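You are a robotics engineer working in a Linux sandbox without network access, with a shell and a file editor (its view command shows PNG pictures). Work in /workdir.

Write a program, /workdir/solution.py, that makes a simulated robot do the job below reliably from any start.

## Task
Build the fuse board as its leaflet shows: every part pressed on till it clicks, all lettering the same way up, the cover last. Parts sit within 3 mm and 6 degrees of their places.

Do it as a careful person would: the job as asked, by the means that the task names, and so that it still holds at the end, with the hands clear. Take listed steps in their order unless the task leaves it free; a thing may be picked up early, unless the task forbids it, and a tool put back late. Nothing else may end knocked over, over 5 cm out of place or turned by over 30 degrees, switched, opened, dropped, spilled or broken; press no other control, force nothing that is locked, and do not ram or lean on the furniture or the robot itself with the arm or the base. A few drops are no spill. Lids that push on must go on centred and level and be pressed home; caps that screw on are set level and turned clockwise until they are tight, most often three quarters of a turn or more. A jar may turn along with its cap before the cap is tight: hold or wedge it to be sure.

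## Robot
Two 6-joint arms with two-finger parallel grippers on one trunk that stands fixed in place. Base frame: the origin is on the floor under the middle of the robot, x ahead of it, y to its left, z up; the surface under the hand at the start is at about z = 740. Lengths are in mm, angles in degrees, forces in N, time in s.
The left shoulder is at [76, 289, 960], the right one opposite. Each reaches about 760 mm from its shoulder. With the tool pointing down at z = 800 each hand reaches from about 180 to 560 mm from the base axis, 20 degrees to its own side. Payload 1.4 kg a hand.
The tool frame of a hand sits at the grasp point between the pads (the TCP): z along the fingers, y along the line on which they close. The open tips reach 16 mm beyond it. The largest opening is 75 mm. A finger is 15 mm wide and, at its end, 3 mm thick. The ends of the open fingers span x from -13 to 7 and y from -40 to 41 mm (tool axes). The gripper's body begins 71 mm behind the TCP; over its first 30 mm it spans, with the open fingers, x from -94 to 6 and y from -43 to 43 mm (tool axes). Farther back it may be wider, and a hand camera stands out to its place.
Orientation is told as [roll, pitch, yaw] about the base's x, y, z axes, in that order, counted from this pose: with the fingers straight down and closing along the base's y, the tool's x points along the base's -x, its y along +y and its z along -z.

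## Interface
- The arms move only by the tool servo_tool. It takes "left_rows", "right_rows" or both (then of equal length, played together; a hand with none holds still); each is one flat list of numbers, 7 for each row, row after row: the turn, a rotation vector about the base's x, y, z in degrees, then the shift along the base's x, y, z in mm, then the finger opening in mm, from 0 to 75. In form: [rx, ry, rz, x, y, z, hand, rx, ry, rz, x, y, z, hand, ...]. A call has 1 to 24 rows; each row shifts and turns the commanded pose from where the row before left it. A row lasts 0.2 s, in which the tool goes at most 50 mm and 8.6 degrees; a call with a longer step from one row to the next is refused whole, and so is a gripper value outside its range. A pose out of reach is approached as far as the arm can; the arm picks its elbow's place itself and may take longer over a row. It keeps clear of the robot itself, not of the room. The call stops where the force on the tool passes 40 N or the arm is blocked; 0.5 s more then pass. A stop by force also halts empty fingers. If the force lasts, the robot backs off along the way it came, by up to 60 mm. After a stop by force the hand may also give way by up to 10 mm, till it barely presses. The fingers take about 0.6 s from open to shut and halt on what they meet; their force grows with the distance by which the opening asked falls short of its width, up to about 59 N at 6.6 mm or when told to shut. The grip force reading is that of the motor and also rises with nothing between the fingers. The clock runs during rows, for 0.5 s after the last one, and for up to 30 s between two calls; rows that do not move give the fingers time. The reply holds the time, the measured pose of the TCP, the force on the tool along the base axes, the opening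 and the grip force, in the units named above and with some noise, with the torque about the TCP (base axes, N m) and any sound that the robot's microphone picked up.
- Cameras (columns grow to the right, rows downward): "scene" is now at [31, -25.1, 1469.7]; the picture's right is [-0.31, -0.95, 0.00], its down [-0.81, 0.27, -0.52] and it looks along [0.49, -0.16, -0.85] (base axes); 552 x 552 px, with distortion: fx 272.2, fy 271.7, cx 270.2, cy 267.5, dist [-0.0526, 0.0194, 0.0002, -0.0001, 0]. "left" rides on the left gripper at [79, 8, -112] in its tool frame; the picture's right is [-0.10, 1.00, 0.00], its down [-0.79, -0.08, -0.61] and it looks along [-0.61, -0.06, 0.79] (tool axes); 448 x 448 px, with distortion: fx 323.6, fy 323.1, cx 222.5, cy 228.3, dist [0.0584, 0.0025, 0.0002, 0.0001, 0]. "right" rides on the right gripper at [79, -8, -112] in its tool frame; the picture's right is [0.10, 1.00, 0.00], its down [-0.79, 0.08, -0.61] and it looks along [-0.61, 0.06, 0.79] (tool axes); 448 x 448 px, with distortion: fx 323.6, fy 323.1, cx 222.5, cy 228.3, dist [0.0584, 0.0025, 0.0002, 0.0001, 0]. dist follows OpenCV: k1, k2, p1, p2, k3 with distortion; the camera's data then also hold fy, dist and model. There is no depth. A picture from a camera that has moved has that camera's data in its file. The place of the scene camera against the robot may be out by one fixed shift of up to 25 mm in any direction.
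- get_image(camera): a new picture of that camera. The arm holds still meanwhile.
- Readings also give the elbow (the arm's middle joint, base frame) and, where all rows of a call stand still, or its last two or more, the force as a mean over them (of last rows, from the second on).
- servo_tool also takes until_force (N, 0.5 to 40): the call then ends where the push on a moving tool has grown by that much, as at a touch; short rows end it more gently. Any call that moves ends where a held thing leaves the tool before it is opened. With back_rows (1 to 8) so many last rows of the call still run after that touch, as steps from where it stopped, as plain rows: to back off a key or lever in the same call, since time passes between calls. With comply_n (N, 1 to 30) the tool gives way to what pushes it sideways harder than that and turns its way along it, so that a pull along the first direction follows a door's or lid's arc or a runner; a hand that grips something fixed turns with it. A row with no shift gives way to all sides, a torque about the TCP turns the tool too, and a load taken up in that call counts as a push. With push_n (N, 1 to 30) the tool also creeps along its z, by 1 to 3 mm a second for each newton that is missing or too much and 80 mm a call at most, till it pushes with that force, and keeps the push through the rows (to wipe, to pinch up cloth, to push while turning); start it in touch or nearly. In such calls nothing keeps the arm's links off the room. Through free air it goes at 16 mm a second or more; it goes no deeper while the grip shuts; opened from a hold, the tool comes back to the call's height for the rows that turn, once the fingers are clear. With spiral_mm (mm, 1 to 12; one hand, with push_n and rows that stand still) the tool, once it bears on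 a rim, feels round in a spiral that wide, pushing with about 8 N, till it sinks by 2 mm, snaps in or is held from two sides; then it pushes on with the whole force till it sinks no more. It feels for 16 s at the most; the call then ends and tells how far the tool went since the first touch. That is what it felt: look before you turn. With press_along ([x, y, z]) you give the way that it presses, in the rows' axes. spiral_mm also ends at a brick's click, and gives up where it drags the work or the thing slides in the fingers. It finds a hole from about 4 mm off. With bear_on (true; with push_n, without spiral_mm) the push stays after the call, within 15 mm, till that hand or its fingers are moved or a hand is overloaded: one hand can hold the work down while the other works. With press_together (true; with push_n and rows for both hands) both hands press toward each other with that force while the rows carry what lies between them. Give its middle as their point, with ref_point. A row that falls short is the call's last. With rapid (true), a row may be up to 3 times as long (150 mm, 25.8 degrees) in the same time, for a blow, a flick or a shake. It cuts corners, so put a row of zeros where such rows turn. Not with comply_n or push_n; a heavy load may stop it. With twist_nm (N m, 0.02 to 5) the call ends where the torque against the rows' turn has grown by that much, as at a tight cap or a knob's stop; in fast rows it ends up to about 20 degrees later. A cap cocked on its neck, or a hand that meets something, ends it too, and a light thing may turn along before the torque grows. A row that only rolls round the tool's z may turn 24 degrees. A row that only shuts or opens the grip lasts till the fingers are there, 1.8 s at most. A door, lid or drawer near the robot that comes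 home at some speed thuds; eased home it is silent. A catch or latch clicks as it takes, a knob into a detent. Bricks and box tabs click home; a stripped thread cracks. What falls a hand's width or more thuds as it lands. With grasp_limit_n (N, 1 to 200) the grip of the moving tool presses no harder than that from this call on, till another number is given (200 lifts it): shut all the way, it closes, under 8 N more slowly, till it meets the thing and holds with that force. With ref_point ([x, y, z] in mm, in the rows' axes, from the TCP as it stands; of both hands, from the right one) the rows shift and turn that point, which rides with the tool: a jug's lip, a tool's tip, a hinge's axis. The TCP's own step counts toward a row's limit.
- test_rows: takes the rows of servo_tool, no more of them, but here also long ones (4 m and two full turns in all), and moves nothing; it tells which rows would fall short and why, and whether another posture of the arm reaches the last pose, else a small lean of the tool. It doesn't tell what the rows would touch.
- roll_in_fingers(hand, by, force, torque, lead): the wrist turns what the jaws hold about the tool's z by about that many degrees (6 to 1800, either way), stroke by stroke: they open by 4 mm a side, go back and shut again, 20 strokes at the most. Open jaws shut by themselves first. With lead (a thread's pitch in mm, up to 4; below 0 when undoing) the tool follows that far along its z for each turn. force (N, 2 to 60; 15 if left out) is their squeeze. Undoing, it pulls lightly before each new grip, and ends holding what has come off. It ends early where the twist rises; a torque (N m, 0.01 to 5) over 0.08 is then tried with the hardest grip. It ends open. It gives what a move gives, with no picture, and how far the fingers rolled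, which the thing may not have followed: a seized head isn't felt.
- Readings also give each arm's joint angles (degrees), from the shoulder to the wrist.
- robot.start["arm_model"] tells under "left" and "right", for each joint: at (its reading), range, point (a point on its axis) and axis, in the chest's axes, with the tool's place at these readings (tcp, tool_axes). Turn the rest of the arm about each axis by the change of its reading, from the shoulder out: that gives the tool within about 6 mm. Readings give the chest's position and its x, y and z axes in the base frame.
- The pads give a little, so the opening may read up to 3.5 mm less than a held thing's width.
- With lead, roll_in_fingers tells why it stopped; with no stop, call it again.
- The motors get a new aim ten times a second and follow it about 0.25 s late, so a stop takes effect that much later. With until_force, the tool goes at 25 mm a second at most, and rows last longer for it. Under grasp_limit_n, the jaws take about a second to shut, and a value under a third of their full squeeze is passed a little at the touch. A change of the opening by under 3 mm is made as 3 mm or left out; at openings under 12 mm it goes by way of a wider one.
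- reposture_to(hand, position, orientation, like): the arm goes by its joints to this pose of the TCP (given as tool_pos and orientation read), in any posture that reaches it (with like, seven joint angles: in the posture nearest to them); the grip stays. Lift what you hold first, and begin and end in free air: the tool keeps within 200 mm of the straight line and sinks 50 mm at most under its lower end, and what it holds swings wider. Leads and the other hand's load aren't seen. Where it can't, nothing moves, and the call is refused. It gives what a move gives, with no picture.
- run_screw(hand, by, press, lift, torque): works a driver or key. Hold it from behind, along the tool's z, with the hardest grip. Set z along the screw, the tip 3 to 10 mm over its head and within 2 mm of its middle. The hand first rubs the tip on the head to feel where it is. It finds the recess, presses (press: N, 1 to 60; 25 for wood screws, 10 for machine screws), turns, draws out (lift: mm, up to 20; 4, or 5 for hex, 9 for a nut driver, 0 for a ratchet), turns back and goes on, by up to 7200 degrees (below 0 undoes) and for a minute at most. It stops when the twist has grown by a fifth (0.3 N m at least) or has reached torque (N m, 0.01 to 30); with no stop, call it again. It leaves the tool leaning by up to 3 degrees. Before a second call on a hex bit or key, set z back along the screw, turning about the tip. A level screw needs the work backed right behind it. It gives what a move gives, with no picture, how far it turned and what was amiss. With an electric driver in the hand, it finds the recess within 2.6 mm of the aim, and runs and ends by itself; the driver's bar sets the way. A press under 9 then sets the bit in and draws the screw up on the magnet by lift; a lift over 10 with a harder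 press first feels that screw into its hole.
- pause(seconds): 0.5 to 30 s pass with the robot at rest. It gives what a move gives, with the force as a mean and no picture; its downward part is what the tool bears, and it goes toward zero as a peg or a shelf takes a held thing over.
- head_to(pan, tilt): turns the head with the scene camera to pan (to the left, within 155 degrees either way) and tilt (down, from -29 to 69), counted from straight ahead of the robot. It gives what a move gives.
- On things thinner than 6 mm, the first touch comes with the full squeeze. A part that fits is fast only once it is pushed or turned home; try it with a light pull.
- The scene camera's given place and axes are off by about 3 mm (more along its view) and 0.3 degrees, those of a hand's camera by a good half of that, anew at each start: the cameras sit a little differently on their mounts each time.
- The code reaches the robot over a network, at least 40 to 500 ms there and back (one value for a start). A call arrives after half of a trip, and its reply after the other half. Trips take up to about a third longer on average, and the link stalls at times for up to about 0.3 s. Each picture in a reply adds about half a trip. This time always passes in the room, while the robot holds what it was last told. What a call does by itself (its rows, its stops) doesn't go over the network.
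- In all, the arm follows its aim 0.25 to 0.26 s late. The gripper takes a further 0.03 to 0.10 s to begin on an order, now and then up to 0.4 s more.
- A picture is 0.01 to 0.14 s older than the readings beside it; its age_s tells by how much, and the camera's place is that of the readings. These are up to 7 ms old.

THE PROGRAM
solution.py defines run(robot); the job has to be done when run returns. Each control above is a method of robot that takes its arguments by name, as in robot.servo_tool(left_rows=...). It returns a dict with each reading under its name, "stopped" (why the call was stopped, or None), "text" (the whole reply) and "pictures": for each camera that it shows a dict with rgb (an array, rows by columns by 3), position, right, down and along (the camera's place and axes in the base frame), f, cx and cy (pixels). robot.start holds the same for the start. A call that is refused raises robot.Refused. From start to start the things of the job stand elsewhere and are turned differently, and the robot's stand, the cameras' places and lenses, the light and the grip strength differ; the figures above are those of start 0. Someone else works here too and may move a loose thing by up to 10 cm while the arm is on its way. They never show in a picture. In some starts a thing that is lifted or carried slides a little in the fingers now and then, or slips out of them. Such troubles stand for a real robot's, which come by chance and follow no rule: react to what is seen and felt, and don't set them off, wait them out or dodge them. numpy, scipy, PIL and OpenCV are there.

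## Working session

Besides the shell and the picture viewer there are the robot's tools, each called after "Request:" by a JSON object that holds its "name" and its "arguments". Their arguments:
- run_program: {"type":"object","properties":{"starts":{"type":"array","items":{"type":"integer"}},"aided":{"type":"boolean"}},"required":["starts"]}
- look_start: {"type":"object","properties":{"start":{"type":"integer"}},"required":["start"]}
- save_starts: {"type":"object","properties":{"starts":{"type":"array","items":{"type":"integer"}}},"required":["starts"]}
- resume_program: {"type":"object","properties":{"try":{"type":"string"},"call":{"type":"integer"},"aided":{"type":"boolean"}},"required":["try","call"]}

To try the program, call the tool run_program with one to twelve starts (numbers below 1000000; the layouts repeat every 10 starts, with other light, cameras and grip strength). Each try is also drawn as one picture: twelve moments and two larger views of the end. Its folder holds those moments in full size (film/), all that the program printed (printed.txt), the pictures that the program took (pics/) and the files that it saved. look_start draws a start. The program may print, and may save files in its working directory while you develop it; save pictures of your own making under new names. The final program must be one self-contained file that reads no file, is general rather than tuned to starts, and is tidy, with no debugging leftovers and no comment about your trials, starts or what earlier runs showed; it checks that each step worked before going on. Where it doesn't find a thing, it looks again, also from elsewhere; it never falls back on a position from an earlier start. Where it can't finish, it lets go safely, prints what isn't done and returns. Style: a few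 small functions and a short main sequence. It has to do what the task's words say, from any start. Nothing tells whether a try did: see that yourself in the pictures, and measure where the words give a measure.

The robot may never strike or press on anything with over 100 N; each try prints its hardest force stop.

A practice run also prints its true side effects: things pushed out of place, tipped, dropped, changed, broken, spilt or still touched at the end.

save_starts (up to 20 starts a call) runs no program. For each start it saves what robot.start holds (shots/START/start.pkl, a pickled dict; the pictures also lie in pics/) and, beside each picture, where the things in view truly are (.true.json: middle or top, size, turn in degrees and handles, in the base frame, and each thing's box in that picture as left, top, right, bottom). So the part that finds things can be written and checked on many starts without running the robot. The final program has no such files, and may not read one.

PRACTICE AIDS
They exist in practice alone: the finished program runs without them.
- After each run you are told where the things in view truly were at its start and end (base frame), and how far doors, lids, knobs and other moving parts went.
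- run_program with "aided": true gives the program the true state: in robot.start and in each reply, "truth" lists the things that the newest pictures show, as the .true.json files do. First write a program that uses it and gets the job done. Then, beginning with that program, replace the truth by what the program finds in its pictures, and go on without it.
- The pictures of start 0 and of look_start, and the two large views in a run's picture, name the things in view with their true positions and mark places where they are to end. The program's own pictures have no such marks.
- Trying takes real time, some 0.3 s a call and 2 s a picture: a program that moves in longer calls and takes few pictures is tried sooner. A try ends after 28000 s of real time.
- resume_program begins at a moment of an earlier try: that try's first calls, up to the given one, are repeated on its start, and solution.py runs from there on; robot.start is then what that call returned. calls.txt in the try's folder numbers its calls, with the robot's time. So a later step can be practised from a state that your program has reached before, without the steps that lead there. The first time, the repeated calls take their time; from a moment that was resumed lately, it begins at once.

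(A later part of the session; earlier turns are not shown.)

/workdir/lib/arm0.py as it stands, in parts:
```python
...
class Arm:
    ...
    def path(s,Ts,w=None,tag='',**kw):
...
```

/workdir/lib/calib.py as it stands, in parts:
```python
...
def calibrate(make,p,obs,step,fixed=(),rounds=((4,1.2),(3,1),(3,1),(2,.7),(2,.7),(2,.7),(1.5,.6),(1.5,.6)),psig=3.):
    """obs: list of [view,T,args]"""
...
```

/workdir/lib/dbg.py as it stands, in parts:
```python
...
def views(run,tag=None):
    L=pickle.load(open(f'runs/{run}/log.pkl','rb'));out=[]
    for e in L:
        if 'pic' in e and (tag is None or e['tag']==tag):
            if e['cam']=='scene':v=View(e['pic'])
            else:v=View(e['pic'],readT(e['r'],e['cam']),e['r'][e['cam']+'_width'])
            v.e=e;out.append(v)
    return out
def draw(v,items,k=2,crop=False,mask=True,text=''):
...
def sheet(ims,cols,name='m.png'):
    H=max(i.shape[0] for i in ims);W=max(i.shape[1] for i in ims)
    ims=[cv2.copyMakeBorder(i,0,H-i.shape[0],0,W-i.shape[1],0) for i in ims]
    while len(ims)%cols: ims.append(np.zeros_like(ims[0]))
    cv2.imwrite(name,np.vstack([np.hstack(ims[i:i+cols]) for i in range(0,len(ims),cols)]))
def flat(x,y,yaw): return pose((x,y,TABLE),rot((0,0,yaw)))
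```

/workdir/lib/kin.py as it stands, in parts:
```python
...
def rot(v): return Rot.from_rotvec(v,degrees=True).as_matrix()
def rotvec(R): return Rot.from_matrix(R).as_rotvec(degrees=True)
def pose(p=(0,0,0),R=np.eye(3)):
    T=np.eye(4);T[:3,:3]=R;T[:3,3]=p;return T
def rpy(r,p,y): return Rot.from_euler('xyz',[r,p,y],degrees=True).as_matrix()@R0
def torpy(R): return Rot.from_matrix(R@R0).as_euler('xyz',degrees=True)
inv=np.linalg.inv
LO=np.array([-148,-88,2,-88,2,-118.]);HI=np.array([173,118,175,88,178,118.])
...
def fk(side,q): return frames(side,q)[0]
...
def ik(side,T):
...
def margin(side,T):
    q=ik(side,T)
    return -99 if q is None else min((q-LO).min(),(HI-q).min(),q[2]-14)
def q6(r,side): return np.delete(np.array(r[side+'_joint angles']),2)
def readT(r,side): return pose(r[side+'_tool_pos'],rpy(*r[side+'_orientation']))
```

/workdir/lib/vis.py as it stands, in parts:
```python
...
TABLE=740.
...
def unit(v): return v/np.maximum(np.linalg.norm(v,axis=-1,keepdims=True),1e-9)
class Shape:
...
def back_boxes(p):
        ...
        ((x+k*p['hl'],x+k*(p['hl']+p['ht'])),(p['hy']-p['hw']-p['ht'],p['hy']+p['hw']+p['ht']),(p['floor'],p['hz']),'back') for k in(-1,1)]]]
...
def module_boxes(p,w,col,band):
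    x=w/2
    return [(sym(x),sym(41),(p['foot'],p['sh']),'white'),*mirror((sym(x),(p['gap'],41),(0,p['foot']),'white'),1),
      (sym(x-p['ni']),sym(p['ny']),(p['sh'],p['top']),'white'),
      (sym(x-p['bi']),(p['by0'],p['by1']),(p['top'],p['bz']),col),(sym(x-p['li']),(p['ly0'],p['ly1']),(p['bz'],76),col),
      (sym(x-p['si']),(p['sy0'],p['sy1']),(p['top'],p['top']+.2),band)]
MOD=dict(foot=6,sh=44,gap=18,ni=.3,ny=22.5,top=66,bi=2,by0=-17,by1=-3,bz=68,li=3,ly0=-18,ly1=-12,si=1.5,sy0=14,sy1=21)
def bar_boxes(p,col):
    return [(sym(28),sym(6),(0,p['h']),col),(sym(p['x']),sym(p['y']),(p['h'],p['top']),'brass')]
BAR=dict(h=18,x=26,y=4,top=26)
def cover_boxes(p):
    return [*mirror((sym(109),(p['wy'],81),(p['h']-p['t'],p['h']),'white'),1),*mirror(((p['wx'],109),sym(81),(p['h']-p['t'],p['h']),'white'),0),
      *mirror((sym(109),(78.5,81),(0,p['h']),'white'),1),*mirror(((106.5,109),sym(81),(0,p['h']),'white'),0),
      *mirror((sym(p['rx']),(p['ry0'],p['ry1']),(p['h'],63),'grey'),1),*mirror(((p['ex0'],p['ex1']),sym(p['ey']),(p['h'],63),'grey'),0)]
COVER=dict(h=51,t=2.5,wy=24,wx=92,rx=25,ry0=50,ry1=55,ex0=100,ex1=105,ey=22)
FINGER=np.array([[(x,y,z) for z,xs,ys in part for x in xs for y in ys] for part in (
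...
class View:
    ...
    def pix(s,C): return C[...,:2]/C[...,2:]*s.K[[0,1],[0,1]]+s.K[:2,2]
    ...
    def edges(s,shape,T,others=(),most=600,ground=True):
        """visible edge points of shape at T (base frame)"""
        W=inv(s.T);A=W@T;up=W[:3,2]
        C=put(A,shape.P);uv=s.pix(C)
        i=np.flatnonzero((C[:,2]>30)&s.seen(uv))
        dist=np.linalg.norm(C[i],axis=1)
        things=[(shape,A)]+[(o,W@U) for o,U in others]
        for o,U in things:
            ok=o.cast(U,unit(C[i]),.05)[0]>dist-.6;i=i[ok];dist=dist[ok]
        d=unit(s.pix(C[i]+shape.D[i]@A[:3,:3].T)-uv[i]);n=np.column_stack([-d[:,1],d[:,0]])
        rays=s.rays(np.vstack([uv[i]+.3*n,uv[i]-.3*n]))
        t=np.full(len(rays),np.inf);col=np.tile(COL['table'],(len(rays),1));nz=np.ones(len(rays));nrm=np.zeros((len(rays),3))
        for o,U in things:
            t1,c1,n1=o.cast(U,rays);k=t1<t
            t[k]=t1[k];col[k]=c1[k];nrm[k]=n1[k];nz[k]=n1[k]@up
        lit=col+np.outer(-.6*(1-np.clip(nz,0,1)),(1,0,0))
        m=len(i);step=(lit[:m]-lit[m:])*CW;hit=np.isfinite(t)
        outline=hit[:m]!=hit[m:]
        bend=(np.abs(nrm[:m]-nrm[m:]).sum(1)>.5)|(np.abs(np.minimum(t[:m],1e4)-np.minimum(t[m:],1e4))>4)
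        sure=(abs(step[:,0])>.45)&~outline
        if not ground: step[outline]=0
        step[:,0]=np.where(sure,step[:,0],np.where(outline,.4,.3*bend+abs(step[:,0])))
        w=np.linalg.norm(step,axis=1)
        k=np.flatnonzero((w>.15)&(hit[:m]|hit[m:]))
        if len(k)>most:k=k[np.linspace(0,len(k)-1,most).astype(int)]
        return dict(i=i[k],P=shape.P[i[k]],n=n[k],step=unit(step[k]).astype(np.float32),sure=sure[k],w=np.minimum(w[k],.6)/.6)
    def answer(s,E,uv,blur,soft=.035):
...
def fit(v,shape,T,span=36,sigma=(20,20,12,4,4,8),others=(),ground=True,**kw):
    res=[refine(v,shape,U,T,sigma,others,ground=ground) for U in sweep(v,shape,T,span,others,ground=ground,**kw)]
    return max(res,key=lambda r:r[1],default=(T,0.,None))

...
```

View /workdir/m.png

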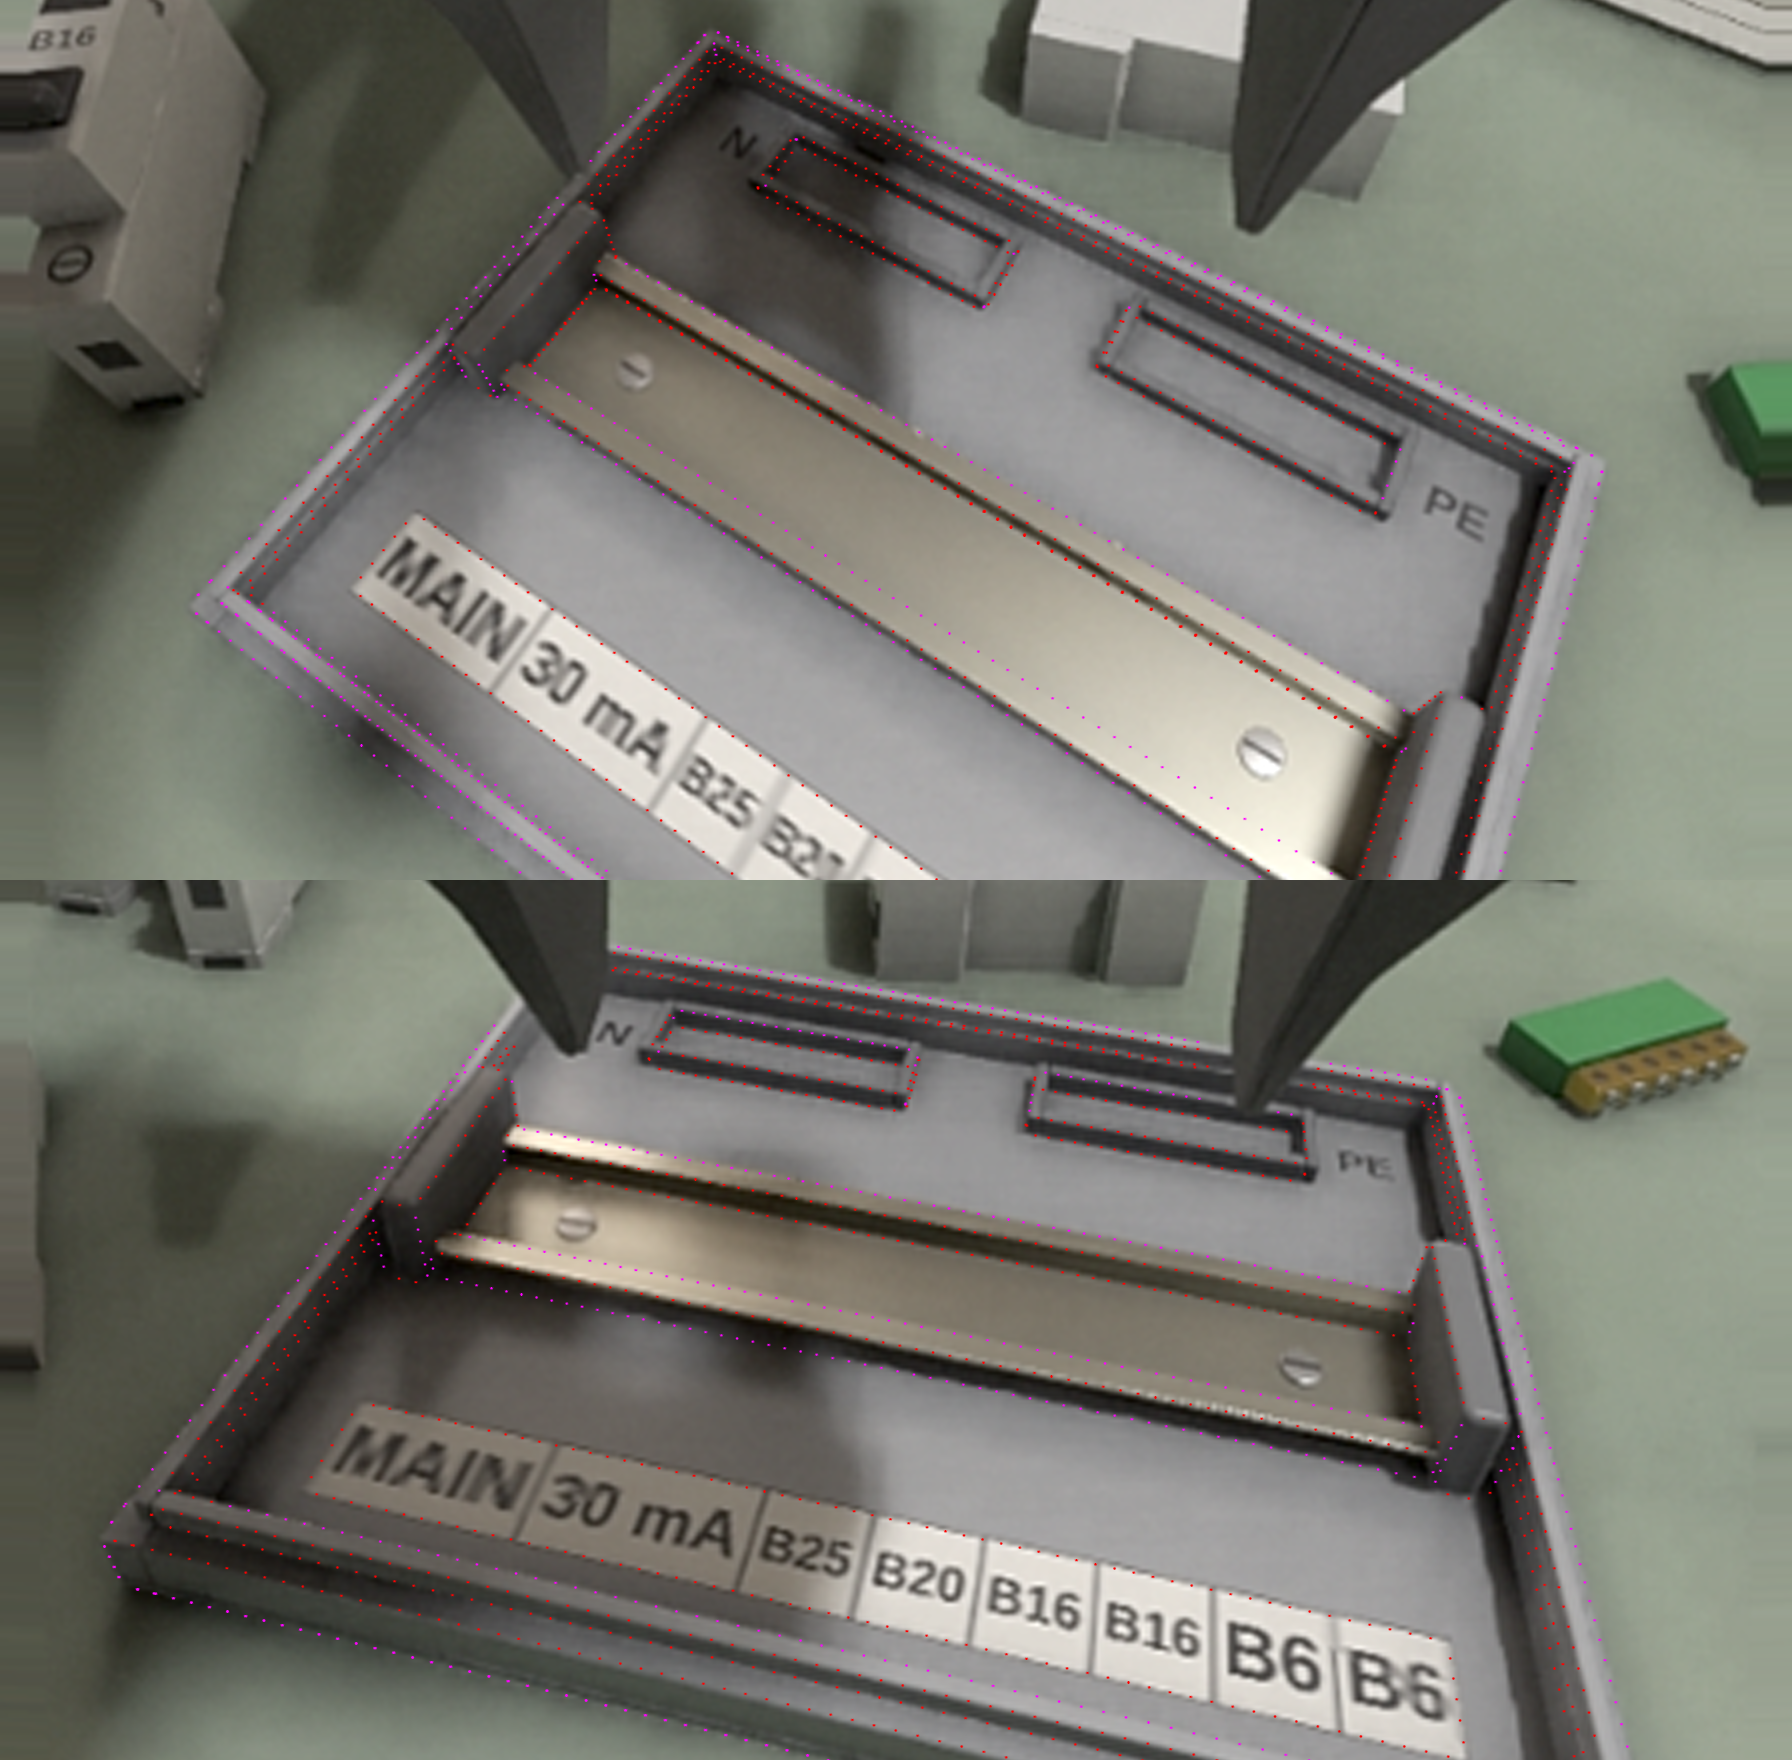

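```bash
cd /workdir && python3 - <<'EOF'
s=open('lib/vis.py').read()
a=s.index('BACK=dict');b=s.index('\n',a)
s=s[:a]+"BACK=dict(floor=3.5,inx=101.5,iny=73.6,ledge=12,lx0=102.6,lx1=105.2,ly0=74.6,ly1=77.2,lip=17,sx0=91,sx1=100,sy=19.8,ry0=12.5,ry1=17.5,rz0=4.4,rz=10.8,tx=90,ty0=-63,ty1=-46,hx=44,hl=29,hw=7,ht=2,hy=59,hz=8.3)"+s[b:]
s+='''
def resting(shape,x,y,yaw,lie=None):
    R=rot((0,0,yaw))@(np.eye(3) if lie is None else rot(lie))
    z=min((np.vstack([shape.lo,shape.hi])@R.T)[:,2])
    c=R@shape.mid
    return pose((x-c[0],y-c[1],TABLE-z),R)
'''
open('lib/vis.py','w').write(s)
EOF
cat > t.py <<'EOF'
import sys,time;sys.path.insert(0,'lib')
from calib import *
ims=[];obs=[]
for tag,args,xy,yaw in (('fault current breaker',(35.6,'grey','grey'),(518,-143),12),('main isolator',(35.6,'red','red'),(476,-404),-93),('yellow',(17.6,'yellow','yellow'),(274,121),-91)):
    sh=Shape(module_boxes(MOD,*args),2)
    for v in views('005_start4',tag):
        res=[]
        for dy in (0,180):
          for lie in (((0,90,0),(0,-90,0)) if args[0]>20 else (None,)):
            T0=resting(sh,*xy,yaw+dy,lie);T,sc,cov=fit(v,sh,T0);res.append((sc,dy,lie,T,T0))
        res.sort(key=lambda r:-r[0]);sc,dy,lie,T,T0=res[0];D=T0@inv(T)
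        print(tag,[round(r[0],2) for r in res],dy,lie,(D@v.tool)[:3,3]-v.tool[:3,3],rotvec(D[:3,:3]))
        obs.append([v,T,args])
p=calibrate(module_boxes,MOD,obs,2)
for v,T,args in obs: ims.append(draw(v,[(Shape(module_boxes(p,*args),2),T)],3,480))
sheet(ims,4)
EOF
python3 t.py
```

```text
fault current breaker [0.72, 0.67, 0.35, 0.31] 180 (0, -90, 0) [-2.44  4.34  6.66] [ 0.65 -2.08  4.01]
fault current breaker [0.79, 0.72, 0.38, 0.3] 180 (0, -90, 0) [0.33 1.55 3.42] [ 0.92 -1.58  3.8 ]
main isolator [0.69, 0.61, 0.27, 0.24] 180 (0, -90, 0) [-1.22  2.19  5.83] [ 0.51 -1.72  4.83]
main isolator [0.75, 0.62, 0.39, 0.33] 180 (0, -90, 0) [-1.96 -1.55  3.98] [ 0.58 -1.7   4.45]
main isolator [0.77, 0.58, 0.28, 0.28] 180 (0, -90, 0) [2.65 0.84 4.85] [-0.28 -1.19  4.53]
yellow [0.53, 0.47] 0 None [-1.86  4.88  2.96] [-1.12  0.07  1.82]
yellow [0.47, 0.37] 0 None [-5.17  1.71  1.36] [-0.81 -0.26  1.83]
yellow [0.5, 0.39] 0 None [-5.53 -0.48  4.59] [-1.17  0.02  0.87]
yellow [0.58, 0.48] 0 None [-4.02 -4.07  3.94] [-0.66  0.15  1.67]
yellow [0.65, 0.52] 0 None [-2.73 -2.97  4.24] [-1.82 -0.33  1.46]
yellow [0.61, 0.43] 0 None [-6.72  0.36  1.46] [-0.94  0.37  1.49]
[0.64 0.53] 0.7334097075046249
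[0.69 0.37] 0.17435613587291632
[0.7  0.36] 0.20565535962171813
[0.69 0.29] 0.21724615761061464
[0.69 0.29] 0.330765771642646
[0.69 0.29] 0.2138582152021522
[0.69 0.24] 0.04191923295738617
[0.69 0.24] 0.026399428517059023
{'foot': 5.2, 'sh': 44.0, 'gap': 18.2, 'ni': 0.0, 'ny': 22.5, 'top': 66.0, 'bi': 2.7, 'by0': -15.1, 'by1': -3.6, 'bz': 69.1, 'li': 3.0, 'ly0': -17.6, 'ly1': -12.7, 'si': 2.6, 'sy0': 14.2, 'sy1': 20.2}
{'foot': 0.09, 'sh': 0.1, 'gap': 0.13, 'ni': 0.07, 'ny': 0.05, 'top': 0.11, 'bi': 0.12, 'by0': 0.44, 'by1': 0.13, 'bz': 0.17, 'li': 0.18, 'ly0': 0.12, 'ly1': 0.16, 'si': 0.18, 'sy0': 0.16, 'sy1': 0.17}
```

View /workdir/m.png

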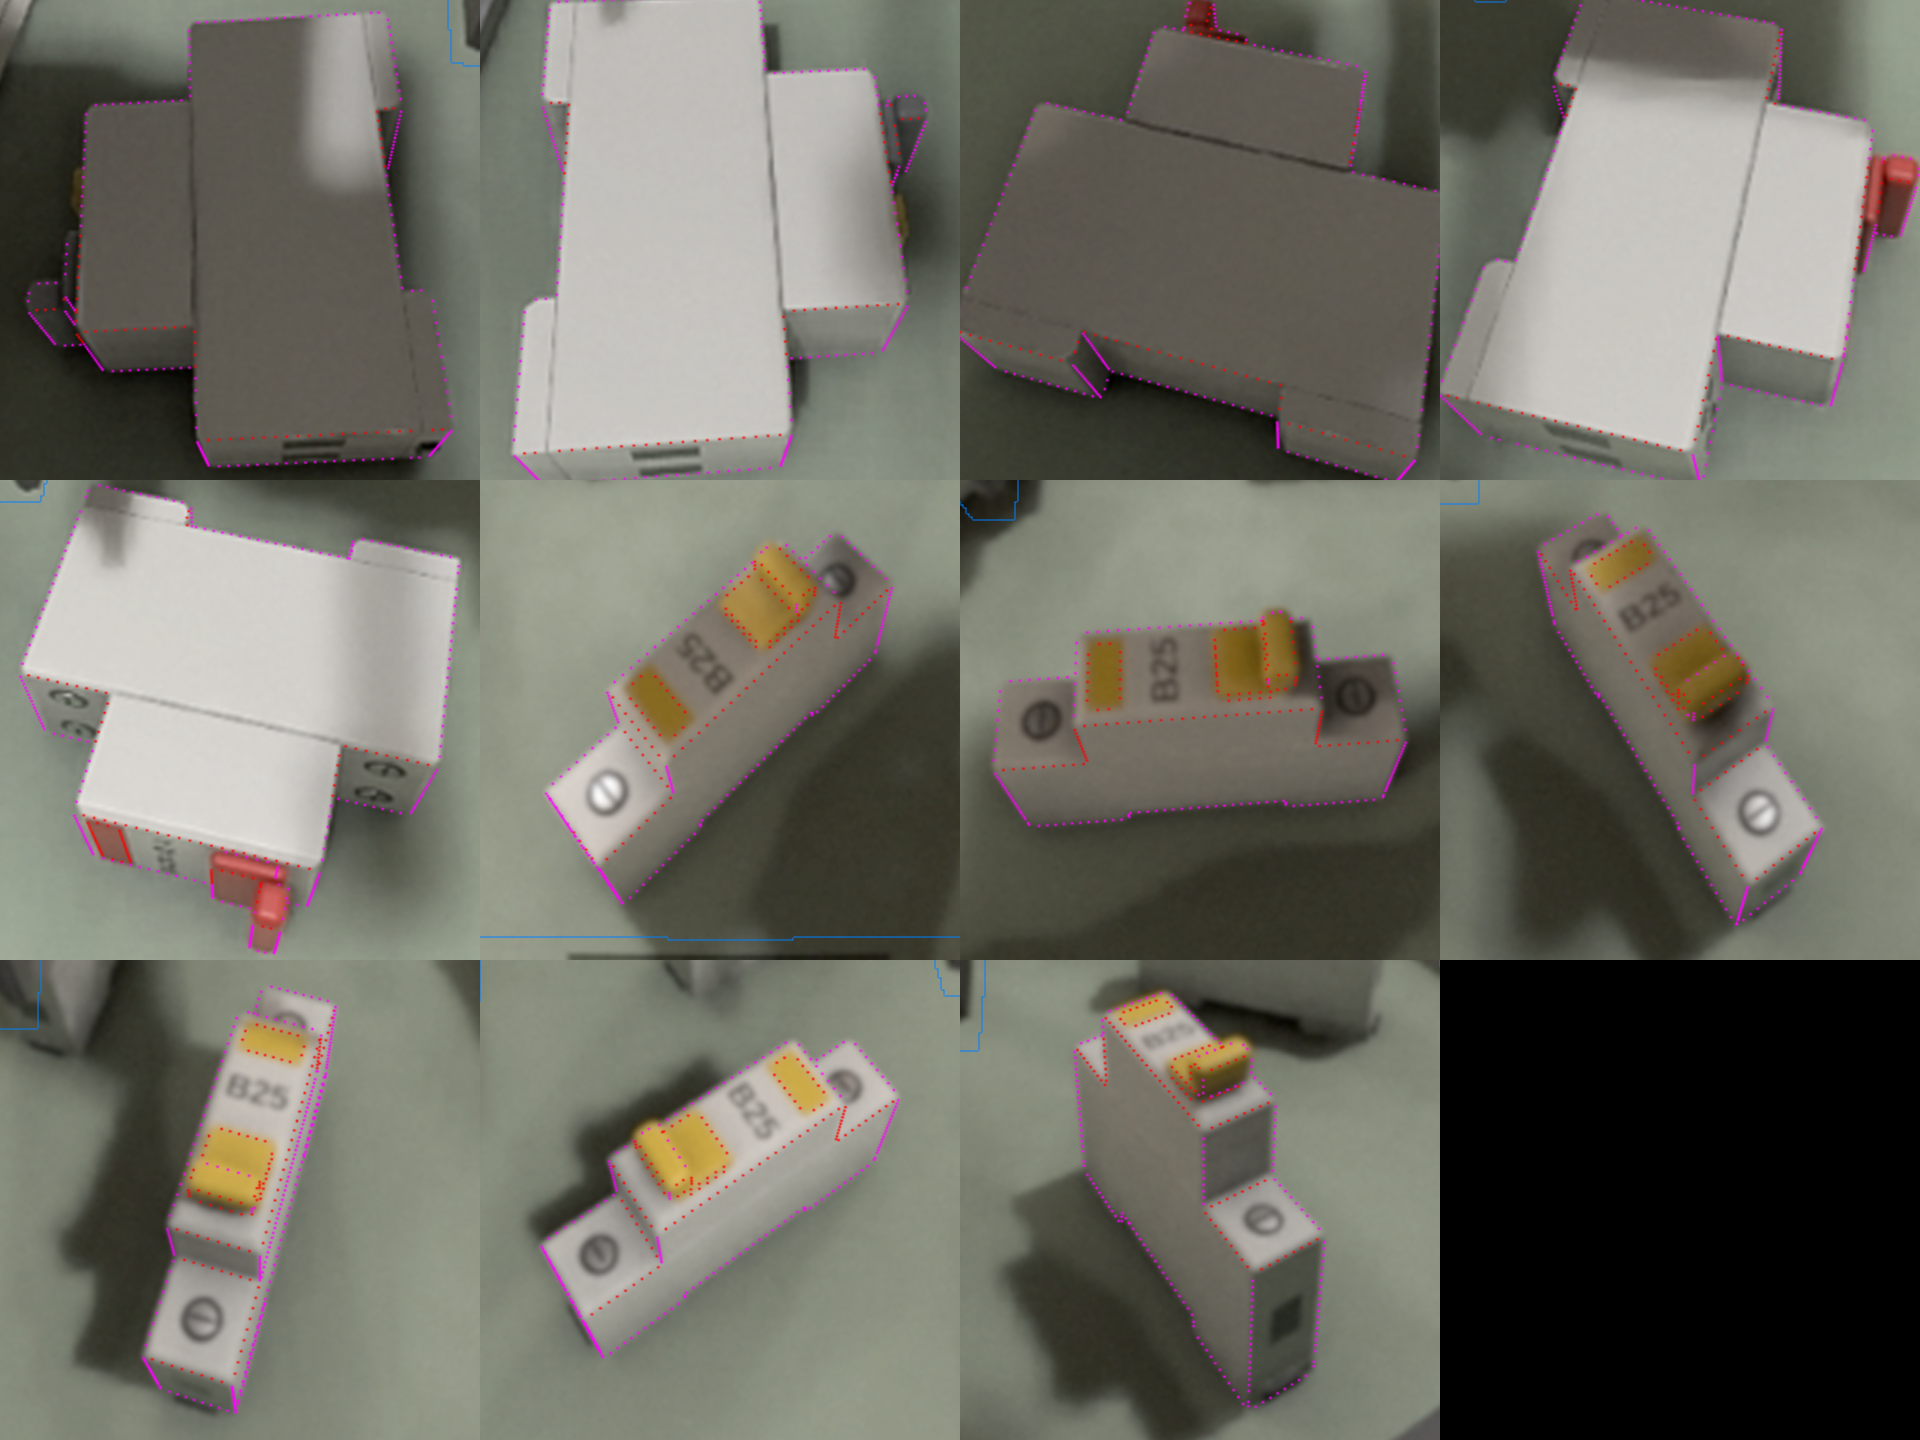

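```bash
cd /workdir && python3 - <<'EOF'
s=open('lib/vis.py').read()
a=s.index('MOD=dict');b=s.index('\n',a)
s=s[:a]+"MOD=dict(foot=5,sh=44,gap=18,ni=0,ny=22.5,top=66,bi=2.7,by0=-15.5,by1=-3.6,bz=69,li=3,ly0=-17.6,ly1=-12.7,si=2.6,sy0=14.2,sy1=20.2)"+s[b:]
open('lib/vis.py','w').write(s)
EOF
cat > t.py <<'EOF'
import sys,time,json;sys.path.insert(0,'lib')
from calib import *
ims=[];obs=[]
for tag,args,xy,yaw in (('blue neutral bar',('blue',),(230,25),-180),('green earth bar',('green',),(481,-299),-58)):
    sh=Shape(bar_boxes(BAR,*args),2)
    for v in views('005_start4',tag):
        res=[]
        for lie in ((90,0,0),(-90,0,0)):
            T0=resting(sh,*xy,yaw,lie);T,sc,cov=fit(v,sh,T0);res.append((sc,lie,T,T0))
        res.sort(key=lambda r:-r[0]);sc,lie,T,T0=res[0];D=T0@inv(T)
        print(tag,[round(r[0],2) for r in res],lie,(D@v.tool)[:3,3]-v.tool[:3,3],rotvec(D[:3,:3]))
        obs.append([v,T,args])
p=calibrate(bar_boxes,BAR,obs,2)
for v,T,args in obs: ims.append(draw(v,[(Shape(bar_boxes(p,*args),2),T)],3,400))
sheet(ims,4,'m2.png');a=cv2.imread('m2.png')[:400]
obs=[];sh=Shape(cover_boxes(COVER),4)
for v in views('005_start4','cover'):
    T0=flat(301,-424,-82);T,sc,cov=fit(v,sh,T0);D=T0@inv(T);obs.append([v,T,()])
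    print(round(sc,2),(D@v.tool)[:3,3]-v.tool[:3,3],rotvec(D[:3,:3]))
p=calibrate(cover_boxes,COVER,obs,3,fixed=('t',))
ims=[draw(v,[(Shape(cover_boxes(p),3),T)],2,(800,500)) for v,T,_ in obs]
sheet(ims,2);cv2.imwrite('m.png',np.vstack([a,cv2.imread('m.png')]))
back=Shape(back_boxes(BACK),4)
for s in range(20):
    d=pickle.load(open(f'shots/{s}/start.pkl','rb'));v=View(d['pictures']['scene'])
    t=[t for t in json.load(open(f'shots/{s}/pics/000_scene.true.json'))['things'] if t['name']=='fuse board back']
    if not t:continue
    T0=flat(*t[0]['centre'][:2],t[0]['yaw']);T,sc,cov=fit(v,back,T0,span=14,sigma=(30,30,.01,.01,.01,5),turns=(0,),scales=(1,))
    print(s,round(sc,2),T[:3,3]-T0[:3,3],rotvec(T[:3,:3]@T0[:3,:3].T)[2].round(1))
EOF
python3 t.py
```

```text
blue neutral bar [0.74, 0.56] (90, 0, 0) [  0.08   4.45 -12.46] [2.35 1.02 3.7 ]
blue neutral bar [0.83, 0.33] (90, 0, 0) [-1.57  5.38 -3.79] [2.05 0.45 3.45]
green earth bar [0.61, 0.56] (90, 0, 0) [ 5.79  2.88 -5.87] [0.16 3.22 4.  ]
green earth bar [0.76, 0.64] (90, 0, 0) [1.06 6.49 2.18] [-3.85 -0.19  3.29]
green earth bar [0.85, 0.56] (90, 0, 0) [6.38 4.34 6.24] [-1.56  0.83  3.88]
[0.75 0.52] 1.2379360356214861
[0.79 0.36] 0.2377467951719178
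[0.78 0.35] 0.1551420680131411
[0.77 0.28] 0.09233046292080635
[0.78 0.27] 0.07242129715974627
[0.79 0.26] 0.03571025442929192
[0.79 0.19] 0.052185240394123276
[0.79 0.19] 0.00944691484805216
{'h': 19.5, 'x': 25.9, 'y': 2.5, 'top': 27.4}
{'h': 0.13, 'x': 0.17, 'y': 0.28, 'top': 0.16}
0.74 [0.91 1.64 9.17] [-0.31 -1.58  4.58]
0.8 [-5.37 -2.43  8.6 ] [ 0.43 -2.78  4.04]
0.81 [-4.4  -3.28  8.06] [ 0.49 -2.56  4.03]
0.79 [-0.   -2.66  8.68] [ 0.36 -1.93  3.96]
[0.79 0.55] 3.708587351840157
[0.81 0.3 ] 1.1554827822739475
[0.81 0.3 ] 1.1467849029450001
[0.82 0.25] 0.16539833515696722
[0.82 0.24] 0.05233489831320734
[0.82 0.24] 0.020365603262287698
[0.82 0.21] 0.07330179753023562
[0.82 0.21] 0.0165811072587119
{'h': 47.2, 't': 2.5, 'wy': 23.2, 'wx': 90.4, 'rx': 29.2, 'ry0': 50.5, 'ry1': 55.6, 'ex0': 99.6, 'ex1': 104.6, 'ey': 21.3}
{'h': 0.25, 'wy': 0.05, 'wx': 0.12, 'rx': 0.16, 'ry0': 0.1, 'ry1': 0.1, 'ex0': 0.14, 'ex1': 0.19, 'ey': 0.19}
0 0.61 [14.7  -2.28  0.  ] -0.2
1 0.59 [-5.06  9.5  -0.  ] -0.6
2 0.49 [ 16.78 -10.35   0.  ] 0.3
3 0.62 [8.39 3.76 0.  ] -0.2
4 0.51 [-2.3  13.29  0.  ] 1.1
5 0.52 [ 15.31 -16.6    0.  ] 0.1
6 0.51 [20.77  6.47  0.  ] 0.1
7 0.55 [-1.13 -4.92  0.  ] 0.7
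8 0.55 [12.3  0.7 -0. ] -0.6
9 0.5 [-2.09 -6.66  0.  ] -0.6
10 0.65 [6.05 1.95 0.  ] -0.5
11 0.57 [ 8.47 11.61  0.  ] -0.8
12 0.47 [20.77  0.32  0.  ] -0.2
13 0.57 [ 12.02 -11.12   0.  ] 0.2
14 0.53 [21.45 -5.29  0.  ] 0.9
15 0.51 [  8.89 -15.28  -0.  ] -0.9
16 0.52 [15.72  4.19  0.  ] 0.3
17 0.57 [ 3.13 -0.32  0.  ] -0.0
18 0.52 [2.62 8.16 0.  ] 0.0
19 0.47 [12.65 -3.09  0.  ] -0.3
```

View /workdir/m.png

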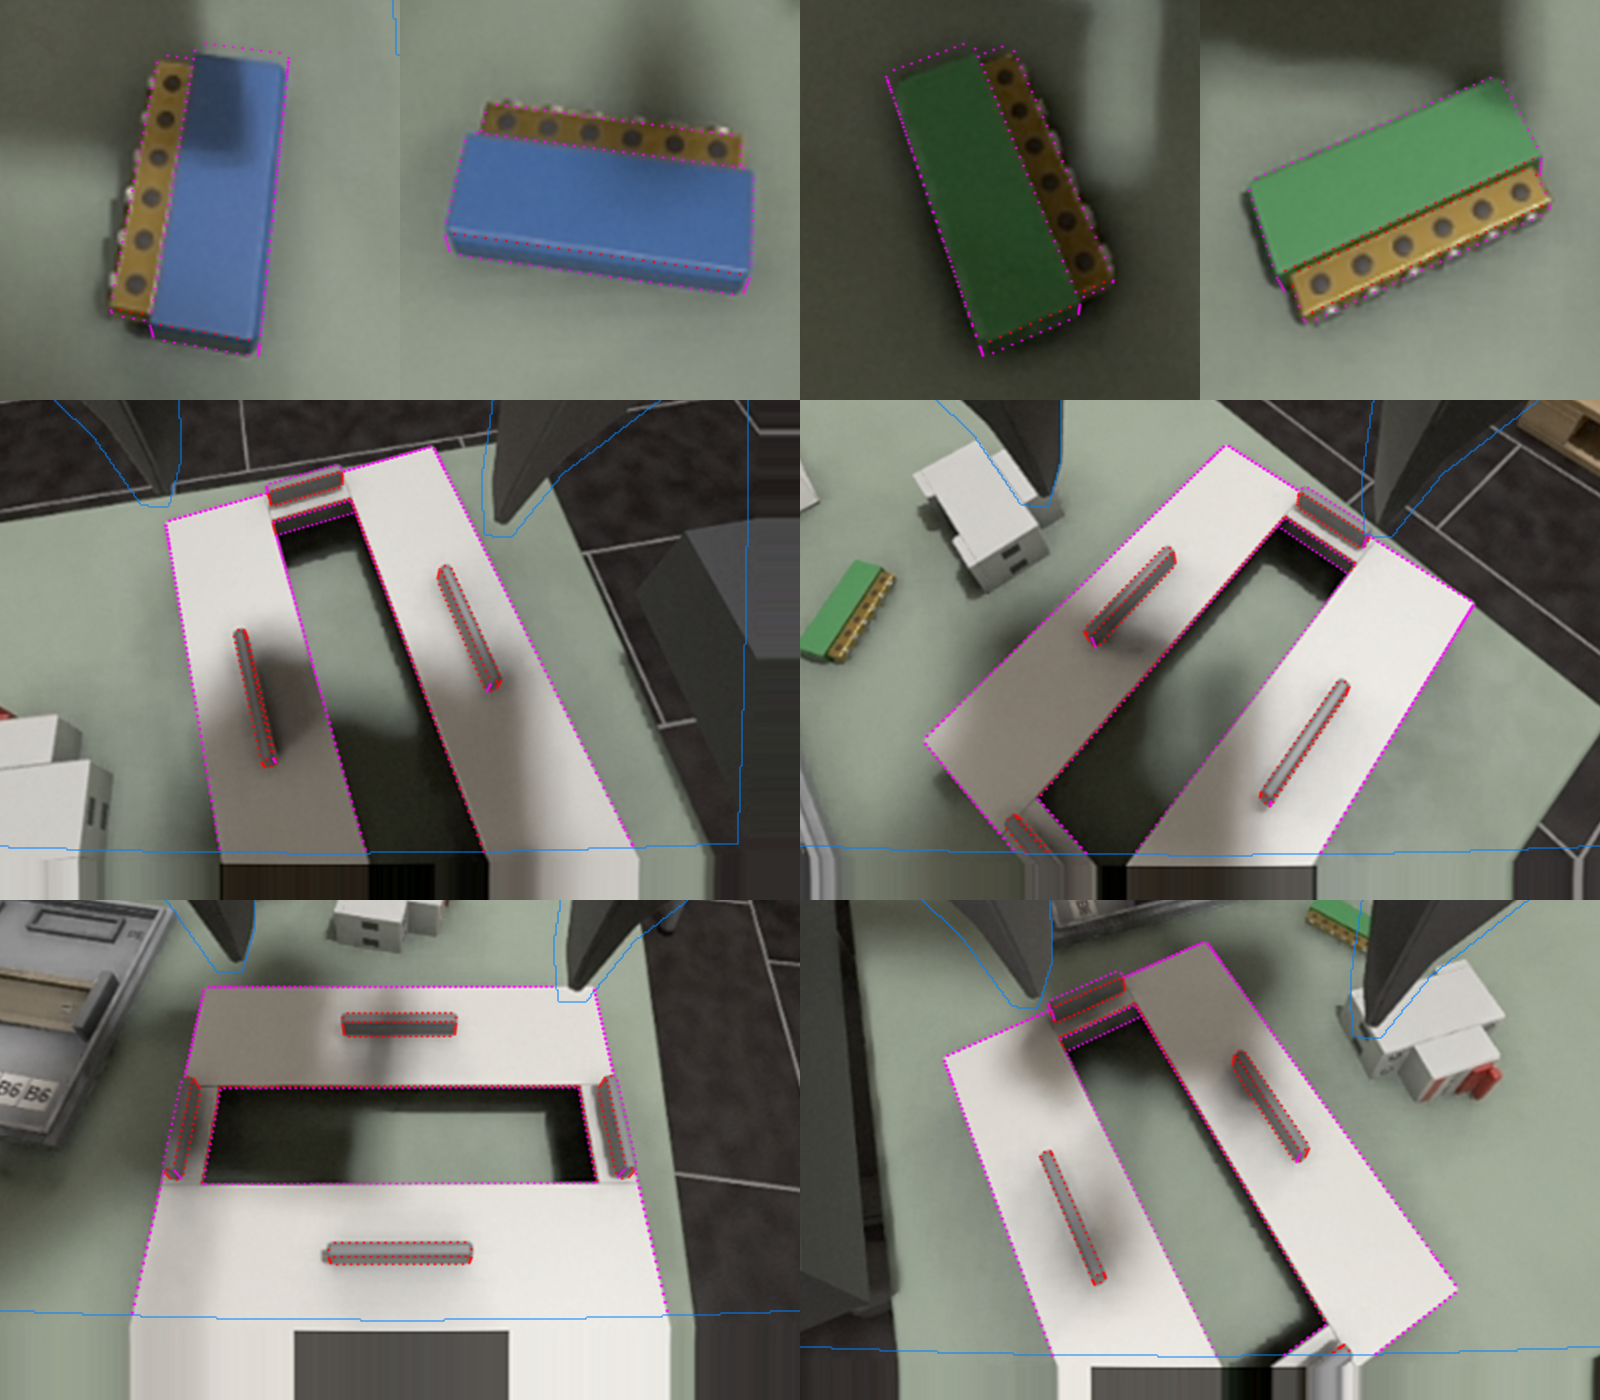

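```bash
cd /workdir && python3 - <<'EOF'
s=open('lib/vis.py').read()
a=s.index('BAR=dict');b=s.index('\n',a)
s=s[:a]+"BAR=dict(h=20,x=26,y=4,top=27)"+s[b:]
a=s.index('COVER=dict');b=s.index('\n',a)
s=s[:a]+"COVER=dict(h=47,t=2.5,wy=23.2,wx=90.4,rx=29.2,ry0=50.5,ry1=55.6,ex0=99.6,ex1=104.6,ey=21.3)"+s[b:]
s=s.replace("d=unit(s.pix(C[i]+shape.D[i]@A[:3,:3].T)-uv[i]);","d=s.pix(C[i]+shape.D[i]@A[:3,:3].T)-uv[i];long=np.linalg.norm(d,axis=1);long=np.minimum(1,long/(np.median(long) if len(i) else 1));d=unit(d);")
s=s.replace("w=np.minimum(w[k],.6)/.6)","w=np.minimum(w[k],.6)/.6*long[k])")
open('lib/vis.py','w').write(s)
EOF
cat > lib/arm1.py <<'EOF'
import numpy as np,pickle
from kin import *
from vis import View
LOG=[]
def gap(A,B): return np.linalg.norm(B[:3,3]-A[:3,3]),np.linalg.norm(rotvec(B[:3,:3]@A[:3,:3].T))
def blend(A,B,f): return pose(A[:3,3]+f*(B[:3,3]-A[:3,3]),rot(f*rotvec(B[:3,:3]@A[:3,:3].T))@A[:3,:3])
class Arm:
    def __init__(s,robot,side):
        s.r=robot;s.side=side;s.take(robot.start);s.cmd=s.q.copy();s.w=min(75,s.width)
        s.half=np.array([.42,1.8,.95,1.3,1.2,.8]);s.bias=np.array([0,-.2,-.5,0,0,0.]);s.learn=True
    def take(s,r):
        s.last=r;s.T=readT(r,s.side);s.q=ik(s.side,s.T);s.width=r[s.side+'_width'];s.F=np.array(r[s.side+'_ft_force'])
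        if s.q is None:s.q=q6(r,s.side)
    def send(s,cmds,w=None,tag='',**kw):
        if w is not None:s.w=w
        rows=[];A=fk(s.side,s.cmd)
        for c in cmds:
            B=fk(s.side,c);d,a=gap(A,B);n=int(max(d/48,a/8.3))+1
            rows+=[list(rotvec(B[:3,:3]@A[:3,:3].T)/n)+list((B[:3,3]-A[:3,3])/n)+[s.w]]*n;A=B
        for i in range(0,len(rows),24):
            r=s.r.servo_tool(**{s.side+'_rows':[float(v) for row in rows[i:i+24] for v in row]},**kw)
            if r['stopped']:print('STOPPED',r['stopped']);break
        q0=s.q;s.cmd=np.array(cmds[-1]);s.take(r)
        LOG.append(dict(tag=tag,side=s.side,cmd=fk(s.side,s.cmd),qc=s.cmd.copy(),q=s.q.copy(),q0=q0,half=s.half.copy(),bias=s.bias.copy(),r={k:v for k,v in r.items() if k!='pictures'}))
        return r
    def follow(s,qs,w=None,still=0,learn=True,**kw):
        at=s.q.copy();cmd=s.cmd.copy();cmds=[];way=np.zeros(6);q0=s.q
        qs=np.array(qs)
        for k,q in enumerate(qs):
            d=q-at;go=abs(d)>.06
            new=np.where(go,np.sign(d),way)
            if k==0: cmds.append(np.where(go,at+s.bias+s.half*new*.8,cmd))
            way=new;at=np.where(go,q,at)
            cmd=np.where(go,q+s.bias+s.half*way,cmd);cmds.append(cmd)
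        r=s.send(np.clip(cmds+[cmd]*still,LO+.5,HI-.5),w,**kw)
        LOG[-1]['goal']=qs[-1]
        if learn:
            err=np.clip(qs[-1]-s.q,-1,1)*(way!=0)
            s.bias+=.5*err;s.half=np.maximum(.1,s.half+.15*err*way)
        return r
    def line(s,T,w=None,step=15,turn=6,**kw):
        d,a=gap(s.T,T);n=int(max(d/step,a/turn))+1
        qs=[ik(s.side,blend(s.T,T,k/n)) for k in range(1,n+1)]
        return s.follow(qs,w,**kw)
    def go(s,T,w=None,**kw):
        assert margin(s.side,T)>1,('unreachable',T[:3,3],torpy(T[:3,:3]),ik(s.side,T))
        q=ik(s.side,T);d,a=gap(s.T,T);n=int(max(d/35,a/7,abs(q-s.q).max()/7))+1
        return s.follow([s.q+(q-s.q)*k/n for k in range(1,n+1)],w,**kw)
    def grip(s,w,n=1,**kw): return s.send([s.cmd]*n,w,**kw)
    def pic(s,cam=None,tag='',**extra):
        cam=cam or s.side
        r=s.r.get_image(camera=cam);p=r['pictures'][cam]
        LOG.append(dict(tag=tag,side=s.side,cam=cam,pic=p,r={k:v for k,v in s.last.items() if k!='pictures'},truth=r.get('truth'),**extra))
        s.truth=r.get('truth')
        return View(p) if cam=='scene' else View(p,s.T,s.width)
def save(name='log.pkl'): pickle.dump(LOG,open(name,'wb'))
EOF
cat > solution.py <<'EOF'
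import sys;sys.path.insert(0,'/workdir/lib')
from arm1 import *
def run(robot):
    L=Arm(robot,'left');R=Arm(robot,'right')
    L.go(pose([250,420,1000],rpy(0,0,30)))
    rng=np.random.default_rng(0)
    for i in range(8):
        P=pose([rng.uniform(300,420),rng.uniform(-250,-100),900],rpy(0,0,rng.uniform(-60,100)))
        R.go(P,tag='big')
        P=P.copy();P[2,3]-=30;R.line(P,tag='down30',step=10)
        R.line(P,tag='fix')
        R.line(P,tag='fix2')
        P=pose(P[:3,3]+np.r_[rng.normal(0,3,2),-12],rot(rng.normal(0,1,3))@P[:3,:3]);R.line(P,tag='down12',step=4)
        P=pose(P[:3,3]+np.r_[rng.normal(0,2,2),-5],rot(rng.normal(0,.5,3))@P[:3,:3]);R.line(P,tag='down5',step=3)
        R.grip(75,2,tag='wait');LOG[-1]['goal']=ik('right',P)
        P=P.copy();P[2,3]+=10;R.line(P,tag='up10',step=4)
        P=P.copy();P[2,3]-=10;R.line(P,tag='redown10',step=4)
    save()
EOF
cat > t.py <<'EOF'
import sys,time,json;sys.path.insert(0,'lib')
from dbg import *
for run in sys.argv[1:]:
    L=pickle.load(open(f'runs/{run}/log.pkl','rb'));print(run,L[-1]['half'],L[-1]['bias'])
    for tag in dict.fromkeys(e['tag'] for e in L[1:]):
        es=[e for e in L if e['tag']==tag][1:]
        dq=np.array([e['q']-e['goal'] for e in es]);dp=np.array([fk('right',e['q'])[:3,3]-fk('right',e['goal'])[:3,3] for e in es])
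        print('%9s'%tag,'q mean',dq.mean(0),'rms',np.sqrt((dq**2).mean(0)),'p',dp.mean(0),np.sqrt((dp**2).mean(0)))
EOF
```

```text
(no output)
```

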